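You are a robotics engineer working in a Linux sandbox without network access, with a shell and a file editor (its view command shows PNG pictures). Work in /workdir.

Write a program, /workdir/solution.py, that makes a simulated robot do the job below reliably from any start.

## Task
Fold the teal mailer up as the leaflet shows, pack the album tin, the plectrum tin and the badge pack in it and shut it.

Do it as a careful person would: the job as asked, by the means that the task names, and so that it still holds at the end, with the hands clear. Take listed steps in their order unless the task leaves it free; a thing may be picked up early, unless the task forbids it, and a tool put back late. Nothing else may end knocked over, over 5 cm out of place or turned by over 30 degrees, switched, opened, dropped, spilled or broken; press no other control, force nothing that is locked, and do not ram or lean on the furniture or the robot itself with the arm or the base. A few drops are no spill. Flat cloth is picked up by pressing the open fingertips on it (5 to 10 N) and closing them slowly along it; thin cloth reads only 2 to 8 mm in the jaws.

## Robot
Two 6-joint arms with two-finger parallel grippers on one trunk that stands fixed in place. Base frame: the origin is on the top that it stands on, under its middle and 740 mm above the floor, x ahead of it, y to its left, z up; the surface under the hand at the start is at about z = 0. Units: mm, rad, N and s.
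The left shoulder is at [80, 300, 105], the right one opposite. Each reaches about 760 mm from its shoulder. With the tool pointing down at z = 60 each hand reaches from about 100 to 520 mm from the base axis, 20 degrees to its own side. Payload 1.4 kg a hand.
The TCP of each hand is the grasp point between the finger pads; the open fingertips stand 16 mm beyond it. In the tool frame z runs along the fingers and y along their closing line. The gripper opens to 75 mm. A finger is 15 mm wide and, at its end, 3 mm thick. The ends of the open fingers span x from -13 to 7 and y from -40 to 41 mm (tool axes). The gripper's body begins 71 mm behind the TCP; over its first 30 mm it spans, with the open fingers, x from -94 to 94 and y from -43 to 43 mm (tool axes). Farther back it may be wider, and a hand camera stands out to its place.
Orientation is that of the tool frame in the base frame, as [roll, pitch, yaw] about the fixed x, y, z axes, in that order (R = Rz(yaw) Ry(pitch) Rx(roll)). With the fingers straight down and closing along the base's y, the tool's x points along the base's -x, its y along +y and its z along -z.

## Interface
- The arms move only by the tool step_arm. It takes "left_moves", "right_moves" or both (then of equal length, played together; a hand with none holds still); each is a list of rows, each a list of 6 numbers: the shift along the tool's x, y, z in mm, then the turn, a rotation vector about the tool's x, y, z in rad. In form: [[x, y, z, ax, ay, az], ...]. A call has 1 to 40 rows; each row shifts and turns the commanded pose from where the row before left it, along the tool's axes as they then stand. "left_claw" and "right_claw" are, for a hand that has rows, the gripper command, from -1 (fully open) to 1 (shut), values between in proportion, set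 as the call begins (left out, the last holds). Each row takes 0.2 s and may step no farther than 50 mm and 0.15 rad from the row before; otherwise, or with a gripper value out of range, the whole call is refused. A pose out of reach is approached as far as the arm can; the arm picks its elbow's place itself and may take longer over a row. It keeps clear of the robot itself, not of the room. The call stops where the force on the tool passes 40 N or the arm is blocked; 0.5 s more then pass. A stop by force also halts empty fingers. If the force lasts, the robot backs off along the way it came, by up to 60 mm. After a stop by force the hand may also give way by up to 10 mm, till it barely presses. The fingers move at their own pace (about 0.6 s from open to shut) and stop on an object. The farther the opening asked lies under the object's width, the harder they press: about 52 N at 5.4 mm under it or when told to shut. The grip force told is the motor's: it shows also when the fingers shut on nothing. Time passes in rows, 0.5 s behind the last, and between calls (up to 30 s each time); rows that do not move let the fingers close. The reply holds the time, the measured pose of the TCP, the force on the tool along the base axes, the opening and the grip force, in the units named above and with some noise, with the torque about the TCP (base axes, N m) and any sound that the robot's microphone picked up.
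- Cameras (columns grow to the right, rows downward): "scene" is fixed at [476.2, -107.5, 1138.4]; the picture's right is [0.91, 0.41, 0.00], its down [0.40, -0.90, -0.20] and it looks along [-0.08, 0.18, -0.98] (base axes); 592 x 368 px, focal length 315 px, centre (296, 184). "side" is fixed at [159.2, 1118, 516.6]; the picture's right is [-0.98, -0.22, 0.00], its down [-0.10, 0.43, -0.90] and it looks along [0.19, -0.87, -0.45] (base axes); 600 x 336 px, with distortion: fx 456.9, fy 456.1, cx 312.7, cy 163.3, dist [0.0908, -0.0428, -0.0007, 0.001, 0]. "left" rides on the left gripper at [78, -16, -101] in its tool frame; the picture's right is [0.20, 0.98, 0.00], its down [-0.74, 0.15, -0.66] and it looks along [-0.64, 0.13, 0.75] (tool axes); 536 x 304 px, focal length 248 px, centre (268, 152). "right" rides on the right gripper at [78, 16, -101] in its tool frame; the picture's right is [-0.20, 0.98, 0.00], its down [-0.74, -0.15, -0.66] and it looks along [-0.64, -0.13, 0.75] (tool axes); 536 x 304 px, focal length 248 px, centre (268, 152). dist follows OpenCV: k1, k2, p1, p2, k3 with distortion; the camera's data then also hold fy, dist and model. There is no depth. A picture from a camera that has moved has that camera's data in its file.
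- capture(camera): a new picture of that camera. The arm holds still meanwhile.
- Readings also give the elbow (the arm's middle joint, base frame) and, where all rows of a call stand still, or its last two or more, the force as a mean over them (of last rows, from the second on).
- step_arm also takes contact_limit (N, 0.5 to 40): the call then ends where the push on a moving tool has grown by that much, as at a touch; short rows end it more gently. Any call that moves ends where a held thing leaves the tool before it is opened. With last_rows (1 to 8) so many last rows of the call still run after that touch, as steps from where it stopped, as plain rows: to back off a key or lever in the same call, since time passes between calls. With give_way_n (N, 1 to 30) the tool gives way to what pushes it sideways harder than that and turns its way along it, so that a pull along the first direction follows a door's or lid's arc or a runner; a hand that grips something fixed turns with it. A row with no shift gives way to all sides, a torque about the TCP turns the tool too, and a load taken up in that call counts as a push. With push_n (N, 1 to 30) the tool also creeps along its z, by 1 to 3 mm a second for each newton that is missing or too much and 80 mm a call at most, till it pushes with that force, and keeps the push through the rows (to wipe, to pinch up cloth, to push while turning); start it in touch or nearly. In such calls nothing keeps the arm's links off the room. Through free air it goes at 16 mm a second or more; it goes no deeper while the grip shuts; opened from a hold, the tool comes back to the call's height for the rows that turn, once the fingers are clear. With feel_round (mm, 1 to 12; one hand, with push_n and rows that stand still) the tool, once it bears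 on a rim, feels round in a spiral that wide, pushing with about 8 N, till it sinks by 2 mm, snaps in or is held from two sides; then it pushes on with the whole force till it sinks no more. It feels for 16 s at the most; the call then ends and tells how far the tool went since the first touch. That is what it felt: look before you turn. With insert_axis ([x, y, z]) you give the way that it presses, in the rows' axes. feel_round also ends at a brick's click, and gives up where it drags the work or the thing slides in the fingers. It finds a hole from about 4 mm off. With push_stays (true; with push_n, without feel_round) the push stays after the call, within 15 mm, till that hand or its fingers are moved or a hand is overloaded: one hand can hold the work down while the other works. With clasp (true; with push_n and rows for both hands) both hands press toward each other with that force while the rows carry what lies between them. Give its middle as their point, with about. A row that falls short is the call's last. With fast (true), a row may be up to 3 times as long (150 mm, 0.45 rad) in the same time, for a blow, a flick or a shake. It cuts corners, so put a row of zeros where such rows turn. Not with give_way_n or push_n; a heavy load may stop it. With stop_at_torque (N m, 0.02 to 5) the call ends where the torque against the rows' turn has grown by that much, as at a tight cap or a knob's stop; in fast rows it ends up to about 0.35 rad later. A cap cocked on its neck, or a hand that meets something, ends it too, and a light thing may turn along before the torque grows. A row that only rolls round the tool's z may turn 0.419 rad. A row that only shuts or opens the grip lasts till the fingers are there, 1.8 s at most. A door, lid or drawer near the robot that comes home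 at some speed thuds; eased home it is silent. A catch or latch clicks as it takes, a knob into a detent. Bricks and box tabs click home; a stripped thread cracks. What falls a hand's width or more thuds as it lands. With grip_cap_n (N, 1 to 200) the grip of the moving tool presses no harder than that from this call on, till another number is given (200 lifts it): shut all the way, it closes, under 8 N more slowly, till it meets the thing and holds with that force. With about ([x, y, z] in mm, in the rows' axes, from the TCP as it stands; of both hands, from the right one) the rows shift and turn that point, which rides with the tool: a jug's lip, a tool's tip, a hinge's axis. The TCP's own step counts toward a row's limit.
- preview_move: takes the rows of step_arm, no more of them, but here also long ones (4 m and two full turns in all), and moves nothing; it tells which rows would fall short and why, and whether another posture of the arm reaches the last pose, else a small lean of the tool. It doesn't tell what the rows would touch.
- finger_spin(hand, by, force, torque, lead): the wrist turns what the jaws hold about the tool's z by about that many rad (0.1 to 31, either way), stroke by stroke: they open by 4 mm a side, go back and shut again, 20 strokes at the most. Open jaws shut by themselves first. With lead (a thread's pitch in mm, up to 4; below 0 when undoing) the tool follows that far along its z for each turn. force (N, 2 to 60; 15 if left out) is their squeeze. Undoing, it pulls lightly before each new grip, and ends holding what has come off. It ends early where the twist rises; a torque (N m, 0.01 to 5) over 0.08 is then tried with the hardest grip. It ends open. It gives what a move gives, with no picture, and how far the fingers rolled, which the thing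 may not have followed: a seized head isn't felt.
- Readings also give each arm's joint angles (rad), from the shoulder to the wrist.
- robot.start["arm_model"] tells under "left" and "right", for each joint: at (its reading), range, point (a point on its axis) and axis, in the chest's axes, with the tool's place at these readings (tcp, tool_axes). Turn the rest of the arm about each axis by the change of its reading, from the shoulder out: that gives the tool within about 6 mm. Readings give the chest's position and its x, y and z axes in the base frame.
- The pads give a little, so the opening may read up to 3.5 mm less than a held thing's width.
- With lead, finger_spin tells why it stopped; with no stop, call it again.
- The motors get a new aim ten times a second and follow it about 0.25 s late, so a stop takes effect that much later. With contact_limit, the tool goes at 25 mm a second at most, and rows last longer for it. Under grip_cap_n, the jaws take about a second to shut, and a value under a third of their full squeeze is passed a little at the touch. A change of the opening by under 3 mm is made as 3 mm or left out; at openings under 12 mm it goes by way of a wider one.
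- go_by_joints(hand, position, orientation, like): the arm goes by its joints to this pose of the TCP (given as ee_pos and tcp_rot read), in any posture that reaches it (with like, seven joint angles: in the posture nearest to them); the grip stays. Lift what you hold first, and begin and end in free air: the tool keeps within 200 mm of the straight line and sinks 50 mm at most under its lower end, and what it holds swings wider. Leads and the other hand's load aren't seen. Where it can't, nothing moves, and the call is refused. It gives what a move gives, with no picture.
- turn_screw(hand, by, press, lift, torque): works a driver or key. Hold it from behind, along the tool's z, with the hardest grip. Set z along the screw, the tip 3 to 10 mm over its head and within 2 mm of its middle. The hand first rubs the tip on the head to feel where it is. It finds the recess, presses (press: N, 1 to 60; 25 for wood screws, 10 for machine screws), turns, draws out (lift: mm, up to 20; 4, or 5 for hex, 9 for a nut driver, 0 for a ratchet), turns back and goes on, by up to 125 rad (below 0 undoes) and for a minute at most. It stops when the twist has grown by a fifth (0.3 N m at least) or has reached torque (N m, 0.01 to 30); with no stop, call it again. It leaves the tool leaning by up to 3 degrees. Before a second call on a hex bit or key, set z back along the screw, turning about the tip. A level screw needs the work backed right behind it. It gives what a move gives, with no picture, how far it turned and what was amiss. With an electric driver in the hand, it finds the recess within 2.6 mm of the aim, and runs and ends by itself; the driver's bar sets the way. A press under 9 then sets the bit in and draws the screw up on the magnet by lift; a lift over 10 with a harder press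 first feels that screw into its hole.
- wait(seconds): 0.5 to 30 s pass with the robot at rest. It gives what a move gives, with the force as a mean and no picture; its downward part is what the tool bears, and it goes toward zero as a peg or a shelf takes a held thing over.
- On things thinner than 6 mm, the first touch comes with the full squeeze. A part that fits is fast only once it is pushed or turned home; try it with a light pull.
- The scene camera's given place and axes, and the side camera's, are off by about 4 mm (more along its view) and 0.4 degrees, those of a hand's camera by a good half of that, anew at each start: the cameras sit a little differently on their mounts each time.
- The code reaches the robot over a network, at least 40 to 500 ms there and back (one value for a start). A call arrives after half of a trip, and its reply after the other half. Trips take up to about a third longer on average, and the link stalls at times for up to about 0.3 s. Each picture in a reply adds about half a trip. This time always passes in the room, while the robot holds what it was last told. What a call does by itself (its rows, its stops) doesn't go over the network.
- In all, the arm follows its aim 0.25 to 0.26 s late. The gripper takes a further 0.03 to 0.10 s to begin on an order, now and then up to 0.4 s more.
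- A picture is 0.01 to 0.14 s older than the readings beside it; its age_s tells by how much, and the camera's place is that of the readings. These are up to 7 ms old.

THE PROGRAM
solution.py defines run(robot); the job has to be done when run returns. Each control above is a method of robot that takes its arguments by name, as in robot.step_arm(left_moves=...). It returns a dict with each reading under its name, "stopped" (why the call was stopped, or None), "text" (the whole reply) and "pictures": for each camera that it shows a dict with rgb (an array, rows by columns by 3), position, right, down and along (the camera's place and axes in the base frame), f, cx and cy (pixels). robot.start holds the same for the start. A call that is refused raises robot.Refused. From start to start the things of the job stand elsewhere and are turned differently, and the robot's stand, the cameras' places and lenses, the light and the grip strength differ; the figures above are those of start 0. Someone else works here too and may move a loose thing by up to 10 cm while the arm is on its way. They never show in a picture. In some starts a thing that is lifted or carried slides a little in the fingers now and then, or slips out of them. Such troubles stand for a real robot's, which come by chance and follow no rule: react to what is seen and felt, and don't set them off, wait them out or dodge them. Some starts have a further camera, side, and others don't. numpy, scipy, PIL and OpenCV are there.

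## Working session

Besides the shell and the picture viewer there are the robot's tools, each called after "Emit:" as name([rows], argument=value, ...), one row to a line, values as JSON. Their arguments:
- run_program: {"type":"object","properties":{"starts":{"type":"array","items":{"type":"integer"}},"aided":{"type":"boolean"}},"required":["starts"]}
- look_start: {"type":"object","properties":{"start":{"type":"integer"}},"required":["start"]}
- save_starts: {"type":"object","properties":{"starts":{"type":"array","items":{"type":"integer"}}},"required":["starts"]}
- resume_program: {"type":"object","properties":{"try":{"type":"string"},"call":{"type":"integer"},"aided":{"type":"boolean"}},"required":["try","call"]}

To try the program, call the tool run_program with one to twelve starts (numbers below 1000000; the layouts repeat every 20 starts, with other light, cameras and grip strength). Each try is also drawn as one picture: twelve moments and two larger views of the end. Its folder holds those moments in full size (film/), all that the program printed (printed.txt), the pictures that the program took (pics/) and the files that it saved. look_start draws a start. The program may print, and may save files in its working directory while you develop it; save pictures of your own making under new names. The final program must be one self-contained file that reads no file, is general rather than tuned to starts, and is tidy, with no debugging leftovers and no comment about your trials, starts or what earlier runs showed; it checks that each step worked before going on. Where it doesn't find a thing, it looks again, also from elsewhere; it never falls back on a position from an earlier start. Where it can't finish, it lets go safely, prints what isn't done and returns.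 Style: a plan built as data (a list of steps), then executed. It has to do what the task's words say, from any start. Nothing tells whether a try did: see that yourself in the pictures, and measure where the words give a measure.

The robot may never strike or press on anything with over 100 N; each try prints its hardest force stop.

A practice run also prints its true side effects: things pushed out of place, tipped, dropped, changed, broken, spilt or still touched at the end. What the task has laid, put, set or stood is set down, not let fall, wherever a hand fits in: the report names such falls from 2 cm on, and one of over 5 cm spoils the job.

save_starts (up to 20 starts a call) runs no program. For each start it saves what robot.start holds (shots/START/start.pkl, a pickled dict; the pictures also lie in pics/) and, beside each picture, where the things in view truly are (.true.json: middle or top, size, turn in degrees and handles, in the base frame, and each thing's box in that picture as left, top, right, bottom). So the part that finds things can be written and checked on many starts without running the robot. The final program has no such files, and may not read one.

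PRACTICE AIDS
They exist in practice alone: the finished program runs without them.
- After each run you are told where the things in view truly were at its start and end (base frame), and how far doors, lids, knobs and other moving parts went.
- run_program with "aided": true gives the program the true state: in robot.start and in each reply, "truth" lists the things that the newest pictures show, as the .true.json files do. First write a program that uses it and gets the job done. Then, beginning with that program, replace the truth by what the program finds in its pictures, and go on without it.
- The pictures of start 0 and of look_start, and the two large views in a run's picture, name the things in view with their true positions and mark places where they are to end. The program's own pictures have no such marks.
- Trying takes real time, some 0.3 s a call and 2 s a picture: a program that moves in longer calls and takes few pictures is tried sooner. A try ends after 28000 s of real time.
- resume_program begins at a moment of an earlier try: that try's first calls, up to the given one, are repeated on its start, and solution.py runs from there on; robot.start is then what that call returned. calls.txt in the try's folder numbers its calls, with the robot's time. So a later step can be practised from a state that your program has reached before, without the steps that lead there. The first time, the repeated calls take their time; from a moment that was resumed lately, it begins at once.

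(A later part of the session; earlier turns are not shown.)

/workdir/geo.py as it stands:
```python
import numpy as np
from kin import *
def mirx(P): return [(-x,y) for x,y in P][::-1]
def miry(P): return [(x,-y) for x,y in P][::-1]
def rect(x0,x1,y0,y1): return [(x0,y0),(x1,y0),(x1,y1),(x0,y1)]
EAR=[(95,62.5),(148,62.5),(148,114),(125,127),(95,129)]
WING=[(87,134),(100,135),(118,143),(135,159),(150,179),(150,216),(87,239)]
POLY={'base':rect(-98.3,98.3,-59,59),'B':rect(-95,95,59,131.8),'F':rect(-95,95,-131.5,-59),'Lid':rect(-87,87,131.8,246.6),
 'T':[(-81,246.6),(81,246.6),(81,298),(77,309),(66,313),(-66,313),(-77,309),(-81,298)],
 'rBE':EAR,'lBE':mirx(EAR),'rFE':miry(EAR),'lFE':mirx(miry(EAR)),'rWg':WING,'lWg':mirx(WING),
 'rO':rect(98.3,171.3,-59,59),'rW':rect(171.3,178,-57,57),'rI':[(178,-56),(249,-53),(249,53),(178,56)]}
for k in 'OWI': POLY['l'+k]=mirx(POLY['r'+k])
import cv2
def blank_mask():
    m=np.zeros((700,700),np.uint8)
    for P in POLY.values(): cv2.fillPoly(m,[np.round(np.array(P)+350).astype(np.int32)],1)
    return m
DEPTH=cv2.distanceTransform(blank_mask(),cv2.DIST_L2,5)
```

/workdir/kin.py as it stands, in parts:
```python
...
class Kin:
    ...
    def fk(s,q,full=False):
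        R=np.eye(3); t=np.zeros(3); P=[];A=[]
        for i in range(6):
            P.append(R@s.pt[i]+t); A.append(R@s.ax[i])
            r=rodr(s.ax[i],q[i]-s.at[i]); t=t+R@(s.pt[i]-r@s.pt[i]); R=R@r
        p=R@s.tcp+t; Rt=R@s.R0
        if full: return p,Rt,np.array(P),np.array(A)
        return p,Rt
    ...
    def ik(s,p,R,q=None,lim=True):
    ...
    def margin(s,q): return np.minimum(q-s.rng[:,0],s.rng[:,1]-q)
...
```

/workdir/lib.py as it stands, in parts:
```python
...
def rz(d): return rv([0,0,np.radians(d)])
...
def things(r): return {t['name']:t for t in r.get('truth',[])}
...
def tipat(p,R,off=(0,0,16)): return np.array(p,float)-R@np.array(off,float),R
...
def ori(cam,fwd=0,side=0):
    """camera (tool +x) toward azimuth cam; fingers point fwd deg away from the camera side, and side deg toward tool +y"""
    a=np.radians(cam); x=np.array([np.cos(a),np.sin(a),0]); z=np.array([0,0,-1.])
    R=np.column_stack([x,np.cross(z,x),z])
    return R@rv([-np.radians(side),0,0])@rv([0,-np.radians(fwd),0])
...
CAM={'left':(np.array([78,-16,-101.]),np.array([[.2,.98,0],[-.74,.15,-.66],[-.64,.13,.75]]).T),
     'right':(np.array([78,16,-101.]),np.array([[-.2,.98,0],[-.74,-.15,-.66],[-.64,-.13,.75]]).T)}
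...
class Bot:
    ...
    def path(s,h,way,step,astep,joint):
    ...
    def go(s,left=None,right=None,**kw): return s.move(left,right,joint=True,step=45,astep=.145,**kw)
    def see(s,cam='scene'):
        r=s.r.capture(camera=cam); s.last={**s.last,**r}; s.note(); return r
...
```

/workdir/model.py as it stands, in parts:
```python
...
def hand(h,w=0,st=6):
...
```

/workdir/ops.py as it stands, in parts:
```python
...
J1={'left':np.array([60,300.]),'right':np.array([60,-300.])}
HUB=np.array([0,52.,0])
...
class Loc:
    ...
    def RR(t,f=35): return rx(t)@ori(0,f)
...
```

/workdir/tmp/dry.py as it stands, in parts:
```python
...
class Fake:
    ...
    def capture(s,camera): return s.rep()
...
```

View /workdir/tmp/a.png

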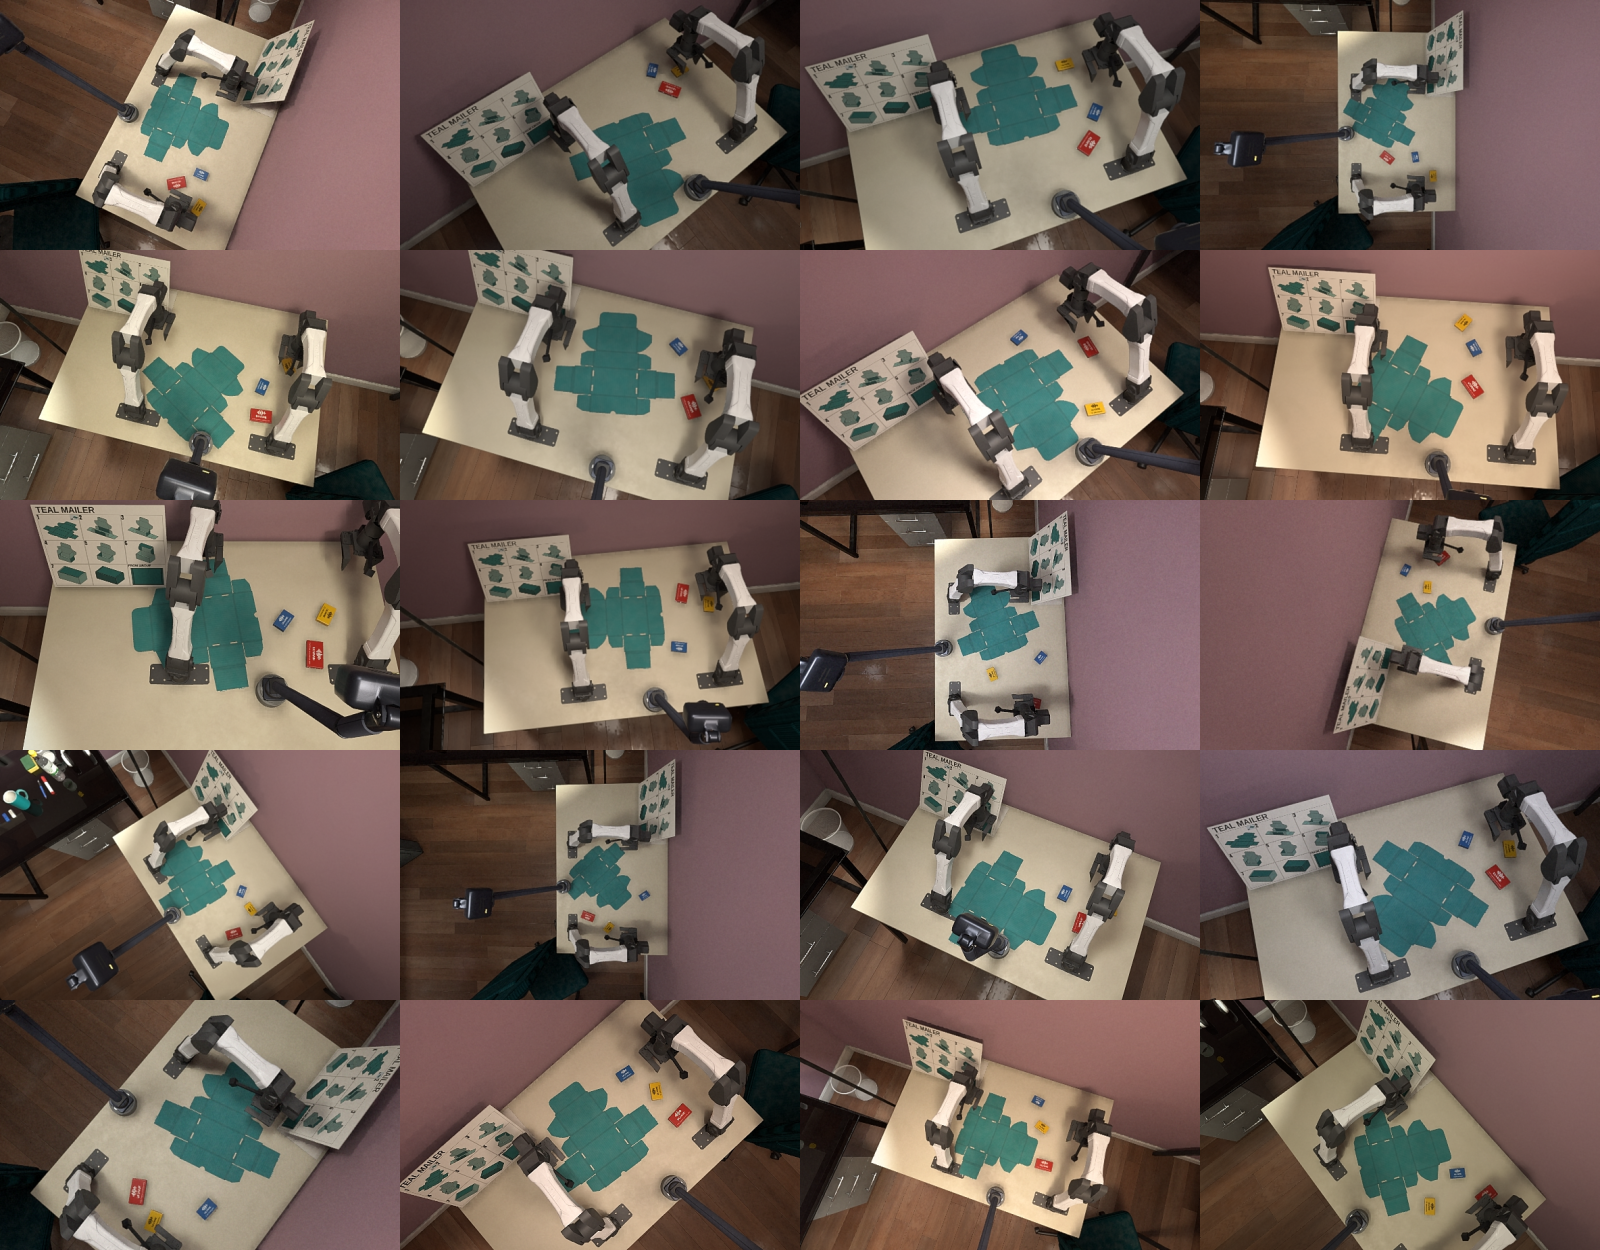

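```bash
cd /workdir; cat > solution.py <<'E'
import sys
sys.path.insert(0,'/workdir')
from ops import *
import model
def run(robot):
    b=Bot(robot); D=[]; rng=np.random.default_rng(int(abs(robot.start['pictures']['scene']['position'][0])))
    home={'left':tipat((265,443,150),ori(215,10)),'right':tipat((265,-443,150),ori(145,10))}
    b.go(**{h:[home[h]] for h in H})
    def shot(c):
        r=robot.capture(camera=c); D.append(dict(cam=c,pic=r['pictures'][c],last={k:v for k,v in {**b.last,**r}.items() if k!='pictures'},cmd=dict(b.cmd),am=robot.start['arm_model']))
    shot('scene'); m=things(b.see())['teal mailer']; hub=np.array(m['centre'])+rz(m['yaw'])@HUB; b.st.pop('box')
    for h in H:
        n=0; K=b.kin[h]
        while n<14:
            tgt=hub+[*rng.uniform(-90,90,2),0]; az=rng.uniform(-180,180); R=ori(az,rng.uniform(-25,25),rng.uniform(-30,30))
            along=R@CAM[h][1][:,2]; eye=tgt-along*rng.uniform(230,400); p=eye-R@CAM[h][0]
            P=p+model.hand(h,75,15)@R.T
            if P[:,2].min()<45 or along[2]>-.45 or P[:,0].min()<90 or P[:,0].max()>(450 if P[:,1].max()>130 else 560): continue
            if (P[:,1]*(1 if h=='left' else -1)).min()<-170: continue
            q,e=K.ik(p,R,b.qc[h])
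            if e>.5 or K.margin(q).min()<.15 or q[3]<-1.3 or np.linalg.norm(K.fk(q,True)[2][4][:2]-J1[h])<190: continue
            zs=[K.fk(b.qc[h]+(q-b.qc[h])*f) for f in np.linspace(0,1,8)]
            Q=np.vstack([pp+model.hand(h,75,25)@RR.T for pp,RR in zs])
            if Q[:,2].min()<35 or ((Q[:,0]>465)&(Q[:,1]>160)).any() or np.linalg.norm(Q[:,:2],axis=1).min()<90: continue
            try: b.go(**{h:[(p,R)]},hold=1)
            except RuntimeError as e: print(e); continue
            shot(h); n+=1
        b.go(**{h:[home[h]]})
    pickle.dump(D,open('cal.pkl','wb'))
E
```

```text
(no output)
```

Emit:
run_program(starts=[0,2,5,9], aided=true)

```text
start 0: the program ran to its end; ended at 98 s after 61 calls; force stops 0; side effects: none; picture: runs/048_start0/film.png
truly, at the start (base frame, mm): teal mailer middle [213.0, 84.0, 2.0], turned -88.0 degrees; album tin middle [390.0, -226.0, 8.0], turned -145.0 degrees; teal mailer inside top [217.0, 84.0, 3.0], turned -88.0 degrees; plectrum tin middle [542.0, -287.0, 8.0], turned -101.0 degrees; badge pack middle [487.0, -135.0, 8.0], turned 1.0 degrees; teal mailer left lid wing middle [398.0, 205.0, 2.0], turned to 0.0 degrees (shut 90.0, open 0.0); teal mailer left back ear middle [302.0, 209.0, 2.0], turned to 0.0 degrees (shut 90.0, open 0.0); teal mailer left inner wall middle [205.0, 298.0, 2.0], turned to 0.0 degrees (shut 90.0, open 0.0); teal mailer left wall top middle [206.0, 259.0, 2.0], turned to 0.0 degrees (shut 90.0, open 0.0); teal mailer lid middle [402.0, 91.0, 2.0], turned to -0.0 degrees (shut 90.0, open 0.0); teal mailer left outer wall middle [208.0, 219.0, 2.0], turned to -0.0 degrees (shut 90.0, open 0.0); teal mailer tuck flap middle [492.0, 94.0, 2.0], turned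 to -0.0 degrees (shut 90.0, open 0.0); teal mailer back wall middle [308.0, 87.0, 2.0], turned to -0.0 degrees (shut 90.0, open 0.0); teal mailer right inner wall middle [220.0, -130.0, 2.0], turned to 0.0 degrees (shut 90.0, open 0.0); teal mailer right lid wing middle [406.0, -23.0, 2.0], turned to 0.0 degrees (shut 90.0, open 0.0); teal mailer right wall top middle [219.0, -91.0, 2.0], turned to 0.0 degrees (shut 90.0, open 0.0)
truly, at the end (base frame, mm): teal mailer middle [213.0, 84.0, 2.0], turned -88.0 degrees; album tin middle [390.0, -226.0, 8.0], turned -145.0 degrees; teal mailer inside top [217.0, 84.0, 3.0], turned -88.0 degrees; plectrum tin middle [542.0, -287.0, 8.0], turned -101.0 degrees; badge pack middle [487.0, -135.0, 8.0], turned 1.0 degrees; teal mailer left inner wall middle [205.0, 298.0, 2.0], turned to 0.0 degrees (shut 90.0, open 0.0); teal mailer left wall top middle [206.0, 259.0, 2.0], turned to 0.0 degrees (shut 90.0, open 0.0); teal mailer left outer wall middle [208.0, 219.0, 2.0], turned to -0.0 degrees (shut 90.0, open 0.0); teal mailer left back ear middle [302.0, 209.0, 2.0], turned to 0.0 degrees (shut 90.0, open 0.0); teal mailer left lid wing middle [398.0, 205.0, 2.0], turned to 0.0 degrees (shut 90.0, open 0.0); teal mailer left front ear middle [114.0, 202.0, 2.0], turned to -0.0 degrees (shut 90.0, open 0.0); teal mailer right inner wall middle [220.0, -130.0, 2.0], turned to 0.0 degrees (shut 90.0, open 0.0); mailer leaflet middle [629.0, 505.0, 133.0], turned -90.0 degrees; teal mailer back wall middle [308.0, 87.0, 2.0], turned to -0.0 degrees (shut 90.0, open 0.0); teal mailer right wall top middle [219.0, -91.0, 2.0], turned to 0.0 degrees (shut 90.0, open 0.0); teal mailer lid middle [402.0, 91.0, 2.0], turned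 to -0.0 degrees (shut 90.0, open 0.0)
truly, parts that move: teal mailer left lid wing turns from 90 (shut) to 0 (open) degrees: 0 at the start, 0 to 0 on the way, 0 at the end; teal mailer left back ear turns from 90 (shut) to 0 (open) degrees: 0 at the start, 0 to 0 on the way, 0 at the end; teal mailer left inner wall turns from 90 (shut) to 0 (open) degrees: 0 at the start, 0 to 0 on the way, 0 at the end; teal mailer left wall top turns from 90 (shut) to 0 (open) degrees: 0 at the start, 0 to 0 on the way, 0 at the end; teal mailer lid turns from 90 (shut) to 0 (open) degrees: -0 at the start, -0 to -0 on the way, -0 at the end; teal mailer left outer wall turns from 90 (shut) to 0 (open) degrees: -0 at the start, -0 to -0 on the way, -0 at the end; teal mailer tuck flap turns from 90 (shut) to 0 (open) degrees: -0 at the start, -0 to -0 on the way, -0 at the end; teal mailer back wall turns from 90 (shut) to 0 (open) degrees: -0 at the start, -0 to -0 on the way, -0 at the end

start 2: the program ran to its end; ended at 92 s after 61 calls; force stops 0; side effects: none; picture: runs/048_start2/film.png
truly, at the start (base frame, mm): teal mailer middle [416.0, 39.0, 2.0], turned -93.0 degrees; album tin middle [189.0, -181.0, 8.0], turned 125.0 degrees; teal mailer inside top [420.0, 39.0, 3.0], turned -93.0 degrees; plectrum tin middle [548.0, -227.0, 8.0], turned -93.0 degrees; badge pack middle [302.0, -261.0, 8.0], turned 136.0 degrees; teal mailer left inner wall middle [426.0, 253.0, 2.0], turned to 0.0 degrees (shut 90.0, open 0.0); teal mailer left wall top middle [424.0, 214.0, 2.0], turned to 0.0 degrees (shut 90.0, open 0.0); teal mailer left outer wall middle [423.0, 174.0, 2.0], turned to -0.0 degrees (shut 90.0, open 0.0); teal mailer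 right inner wall middle [406.0, -175.0, 2.0], turned to 0.0 degrees (shut 90.0, open 0.0); teal mailer left front ear middle [328.0, 165.0, 2.0], turned to -0.0 degrees (shut 90.0, open 0.0); teal mailer right wall top middle [408.0, -135.0, 2.0], turned to 0.0 degrees (shut 90.0, open 0.0); teal mailer left back ear middle [516.0, 156.0, 2.0], turned to 0.0 degrees (shut 90.0, open 0.0); teal mailer right outer wall middle [410.0, -96.0, 2.0], turned to -0.0 degrees (shut 90.0, open 0.0); teal mailer right front ear middle [316.0, -78.0, 2.0], turned to -0.0 degrees (shut 90.0, open 0.0); teal mailer right back ear middle [504.0, -87.0, 2.0], turned to 0.0 degrees (shut 90.0, open 0.0); teal mailer left lid wing middle [611.0, 144.0, 2.0], turned to 0.0 degrees (shut 90.0, open 0.0)
truly, at the end (base frame, mm): teal mailer middle [416.0, 39.0, 2.0], turned -93.0 degrees; album tin middle [189.0, -181.0, 8.0], turned 125.0 degrees; teal mailer inside top [420.0, 39.0, 3.0], turned -93.0 degrees; plectrum tin middle [548.0, -227.0, 8.0], turned -93.0 degrees; badge pack middle [302.0, -261.0, 8.0], turned 136.0 degrees; teal mailer left inner wall middle [426.0, 253.0, 2.0], turned to 0.0 degrees (shut 90.0, open 0.0); teal mailer left wall top middle [424.0, 214.0, 2.0], turned to 0.0 degrees (shut 90.0, open 0.0); teal mailer left front ear middle [328.0, 165.0, 2.0], turned to -0.0 degrees (shut 90.0, open 0.0); teal mailer right inner wall middle [406.0, -175.0, 2.0], turned to 0.0 degrees (shut 90.0, open 0.0); teal mailer left outer wall middle [423.0, 174.0, 2.0], turned to -0.0 degrees (shut 90.0, open 0.0); mailer leaflet middle [629.0, 505.0, 133.0], turned -90.0 degrees; teal mailer right wall top middle [408.0, -135.0, 2.0], turned to 0.0 degrees (shut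 90.0, open 0.0); teal mailer right front ear middle [316.0, -78.0, 2.0], turned to -0.0 degrees (shut 90.0, open 0.0); teal mailer right outer wall middle [410.0, -96.0, 2.0], turned to -0.0 degrees (shut 90.0, open 0.0); bench video light middle [296.0, 810.0, 257.0], turned 54.0 degrees; teal mailer left back ear middle [516.0, 156.0, 2.0], turned to 0.0 degrees (shut 90.0, open 0.0)
truly, parts that move: teal mailer left inner wall turns from 90 (shut) to 0 (open) degrees: 0 at the start, 0 to 0 on the way, 0 at the end; teal mailer left wall top turns from 90 (shut) to 0 (open) degrees: 0 at the start, 0 to 0 on the way, 0 at the end; teal mailer left outer wall turns from 90 (shut) to 0 (open) degrees: -0 at the start, -0 to -0 on the way, -0 at the end; teal mailer right inner wall turns from 90 (shut) to 0 (open) degrees: 0 at the start, 0 to 0 on the way, 0 at the end; teal mailer left front ear turns from 90 (shut) to 0 (open) degrees: -0 at the start, -0 to -0 on the way, -0 at the end; teal mailer right wall top turns from 90 (shut) to 0 (open) degrees: 0 at the start, 0 to 0 on the way, 0 at the end; teal mailer left back ear turns from 90 (shut) to 0 (open) degrees: 0 at the start, 0 to 0 on the way, 0 at the end; teal mailer right outer wall turns from 90 (shut) to 0 (open) degrees: -0 at the start, -0 to -0 on the way, -0 at the end

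start 5: the program ran to its end; ended at 120 s after 61 calls; force stops 0; side effects: none; picture: runs/048_start5/film.png
truly, at the start (base frame, mm): teal mailer middle [342.0, 38.0, 2.0], turned -79.0 degrees; album tin middle [323.0, -285.0, 8.0], turned -149.0 degrees; teal mailer inside top [346.0, 39.0, 3.0], turned -79.0 degrees; plectrum tin middle [446.0, -351.0, 8.0], turned 43.0 degrees; badge pack middle [560.0, -186.0, 8.0], turned -127.0 degrees; teal mailer left inner wall middle [300.0, 248.0, 2.0], turned to 0.0 degrees (shut 90.0, open 0.0); teal mailer left back ear middle [410.0, 176.0, 2.0], turned to 0.0 degrees (shut 90.0, open 0.0); teal mailer left wall top middle [308.0, 210.0, 2.0], turned to 0.0 degrees (shut 90.0, open 0.0); teal mailer right inner wall middle [385.0, -172.0, 2.0], turned to 0.0 degrees (shut 90.0, open 0.0); teal mailer left outer wall middle [315.0, 171.0, 2.0], turned to -0.0 degrees (shut 90.0, open 0.0); teal mailer left lid wing middle [505.0, 188.0, 2.0], turned to 0.0 degrees (shut 90.0, open 0.0); teal mailer right wall top middle [377.0, -133.0, 2.0], turned to 0.0 degrees (shut 90.0, open 0.0); teal mailer right outer wall middle [369.0, -94.0, 2.0], turned to -0.0 degrees (shut 90.0, open 0.0); teal mailer left front ear middle [226.0, 139.0, 2.0], turned to -0.0 degrees (shut 90.0, open 0.0); teal mailer right front ear middle [274.0, -99.0, 2.0], turned to -0.0 degrees (shut 90.0, open 0.0); teal mailer back wall middle [436.0, 57.0, 2.0], turned to -0.0 degrees (shut 90.0, open 0.0)
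truly, at the end (base frame, mm): teal mailer middle [342.0, 38.0, 2.0], turned -79.0 degrees; album tin middle [323.0, -285.0, 8.0], turned -149.0 degrees; teal mailer inside top [346.0, 39.0, 3.0], turned -79.0 degrees; plectrum tin middle [446.0, -351.0, 8.0], turned 43.0 degrees; badge pack middle [560.0, -186.0, 8.0], turned -127.0 degrees; teal mailer left inner wall middle [300.0, 248.0, 2.0], turned to 0.0 degrees (shut 90.0, open 0.0); teal mailer left wall top middle [308.0, 210.0, 2.0], turned to 0.0 degrees (shut 90.0, open 0.0); teal mailer left outer wall middle [315.0, 171.0, 2.0], turned to -0.0 degrees (shut 90.0, open 0.0); teal mailer right inner wall middle [385.0, -172.0, 2.0], turned to 0.0 degrees (shut 90.0, open 0.0); teal mailer left back ear middle [410.0, 176.0, 2.0], turned to 0.0 degrees (shut 90.0, open 0.0); teal mailer left front ear middle [226.0, 139.0, 2.0], turned to -0.0 degrees (shut 90.0, open 0.0); teal mailer right wall top middle [377.0, -133.0, 2.0], turned to 0.0 degrees (shut 90.0, open 0.0); mailer leaflet middle [629.0, 505.0, 133.0], turned -90.0 degrees; teal mailer right front ear middle [274.0, -99.0, 2.0], turned to -0.0 degrees (shut 90.0, open 0.0); teal mailer left lid wing middle [505.0, 188.0, 2.0], turned to 0.0 degrees (shut 90.0, open 0.0); teal mailer right outer wall middle [369.0, -94.0, 2.0], turned to -0.0 degrees (shut 90.0, open 0.0)
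truly, parts that move: teal mailer left inner wall turns from 90 (shut) to 0 (open) degrees: 0 at the start, 0 to 0 on the way, 0 at the end; teal mailer left back ear turns from 90 (shut) to 0 (open) degrees: 0 at the start, 0 to 0 on the way, 0 at the end; teal mailer left wall top turns from 90 (shut) to 0 (open) degrees: 0 at the start, 0 to 0 on the way, 0 at the end; teal mailer right inner wall turns from 90 (shut) to 0 (open) degrees: 0 at the start, 0 to 0 on the way, 0 at the end; teal mailer left outer wall turns from 90 (shut) to 0 (open) degrees: -0 at the start, -0 to -0 on the way, -0 at the end; teal mailer left lid wing turns from 90 (shut) to 0 (open) degrees: 0 at the start, 0 to 0 on the way, 0 at the end; teal mailer right wall top turns from 90 (shut) to 0 (open) degrees: 0 at the start, 0 to 0 on the way, 0 at the end; teal mailer right outer wall turns from 90 (shut) to 0 (open) degrees: -0 at the start, -0 to -0 on the way, -0 at the end

start 9: the program ran to its end; ended at 93 s after 61 calls; force stops 0; side effects: none; picture: runs/048_start9/film.png
truly, at the start (base frame, mm): teal mailer middle [393.0, 31.0, 2.0], turned -4.0 degrees; album tin middle [478.0, -208.0, 8.0], turned 162.0 degrees; teal mailer inside top [393.0, 35.0, 3.0], turned -4.0 degrees; plectrum tin middle [409.0, -322.0, 8.0], turned 169.0 degrees; badge pack middle [220.0, -146.0, 8.0], turned 78.0 degrees; teal mailer tuck flap middle [410.0, 310.0, 2.0], turned to -0.0 degrees (shut 90.0, open 0.0); teal mailer lid middle [404.0, 220.0, 2.0], turned to -0.0 degrees (shut 90.0, open 0.0); teal mailer left lid wing middle [290.0, 227.0, 2.0], turned to 0.0 degrees (shut 90.0, open 0.0); teal mailer right lid wing middle [518.0, 213.0, 2.0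], turned to 0.0 degrees (shut 90.0, open 0.0); teal mailer back wall middle [399.0, 127.0, 2.0], turned to -0.0 degrees (shut 90.0, open 0.0); teal mailer left back ear middle [277.0, 133.0, 2.0], turned to 0.0 degrees (shut 90.0, open 0.0); teal mailer right back ear middle [520.0, 118.0, 2.0], turned to 0.0 degrees (shut 90.0, open 0.0); teal mailer front wall middle [387.0, -64.0, 2.0], turned to 0.0 degrees (shut 90.0, open 0.0); teal mailer right front ear middle [508.0, -70.0, 2.0], turned to -0.0 degrees (shut 90.0, open 0.0); teal mailer left front ear middle [266.0, -55.0, 2.0], turned to -0.0 degrees (shut 90.0, open 0.0); mailer leaflet middle [629.0, 505.0, 133.0], turned -90.0 degrees
truly, at the end (base frame, mm): teal mailer middle [393.0, 31.0, 2.0], turned -4.0 degrees; album tin middle [478.0, -208.0, 8.0], turned 162.0 degrees; teal mailer inside top [393.0, 35.0, 3.0], turned -4.0 degrees; plectrum tin middle [409.0, -322.0, 8.0], turned 169.0 degrees; badge pack middle [220.0, -146.0, 8.0], turned 78.0 degrees; teal mailer tuck flap middle [410.0, 310.0, 2.0], turned to -0.0 degrees (shut 90.0, open 0.0); teal mailer left lid wing middle [290.0, 227.0, 2.0], turned to 0.0 degrees (shut 90.0, open 0.0); teal mailer lid middle [404.0, 220.0, 2.0], turned to -0.0 degrees (shut 90.0, open 0.0); teal mailer left back ear middle [277.0, 133.0, 2.0], turned to 0.0 degrees (shut 90.0, open 0.0); mailer leaflet middle [629.0, 505.0, 133.0], turned -90.0 degrees; teal mailer right lid wing middle [518.0, 213.0, 2.0], turned to 0.0 degrees (shut 90.0, open 0.0); teal mailer back wall middle [399.0, 127.0, 2.0], turned to -0.0 degrees (shut 90.0, open 0.0); bench video light middle [296.0, 810.0, 257.0], turned 54.0 degrees; teal mailer left front ear middle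 [266.0, -55.0, 2.0], turned to -0.0 degrees (shut 90.0, open 0.0); teal mailer left outer wall middle [258.0, 39.0, 2.0], turned to -0.0 degrees (shut 90.0, open 0.0); teal mailer left wall top middle [218.0, 42.0, 2.0], turned to 0.0 degrees (shut 90.0, open 0.0)
truly, parts that move: teal mailer tuck flap turns from 90 (shut) to 0 (open) degrees: -0 at the start, -0 to -0 on the way, -0 at the end; teal mailer lid turns from 90 (shut) to 0 (open) degrees: -0 at the start, -0 to -0 on the way, -0 at the end; teal mailer left lid wing turns from 90 (shut) to 0 (open) degrees: 0 at the start, 0 to 0 on the way, 0 at the end; teal mailer right lid wing turns from 90 (shut) to 0 (open) degrees: 0 at the start, 0 to 0 on the way, 0 at the end; teal mailer back wall turns from 90 (shut) to 0 (open) degrees: -0 at the start, -0 to -0 on the way, -0 at the end; teal mailer left back ear turns from 90 (shut) to 0 (open) degrees: 0 at the start, 0 to 0 on the way, 0 at the end; teal mailer right back ear turns from 90 (shut) to 0 (open) degrees: 0 at the start, 0 to 0 on the way, 0 at the end; teal mailer front wall turns from 90 (shut) to 0 (open) degrees: 0 at the start, 0 to 0 on the way, 0 at the end
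```

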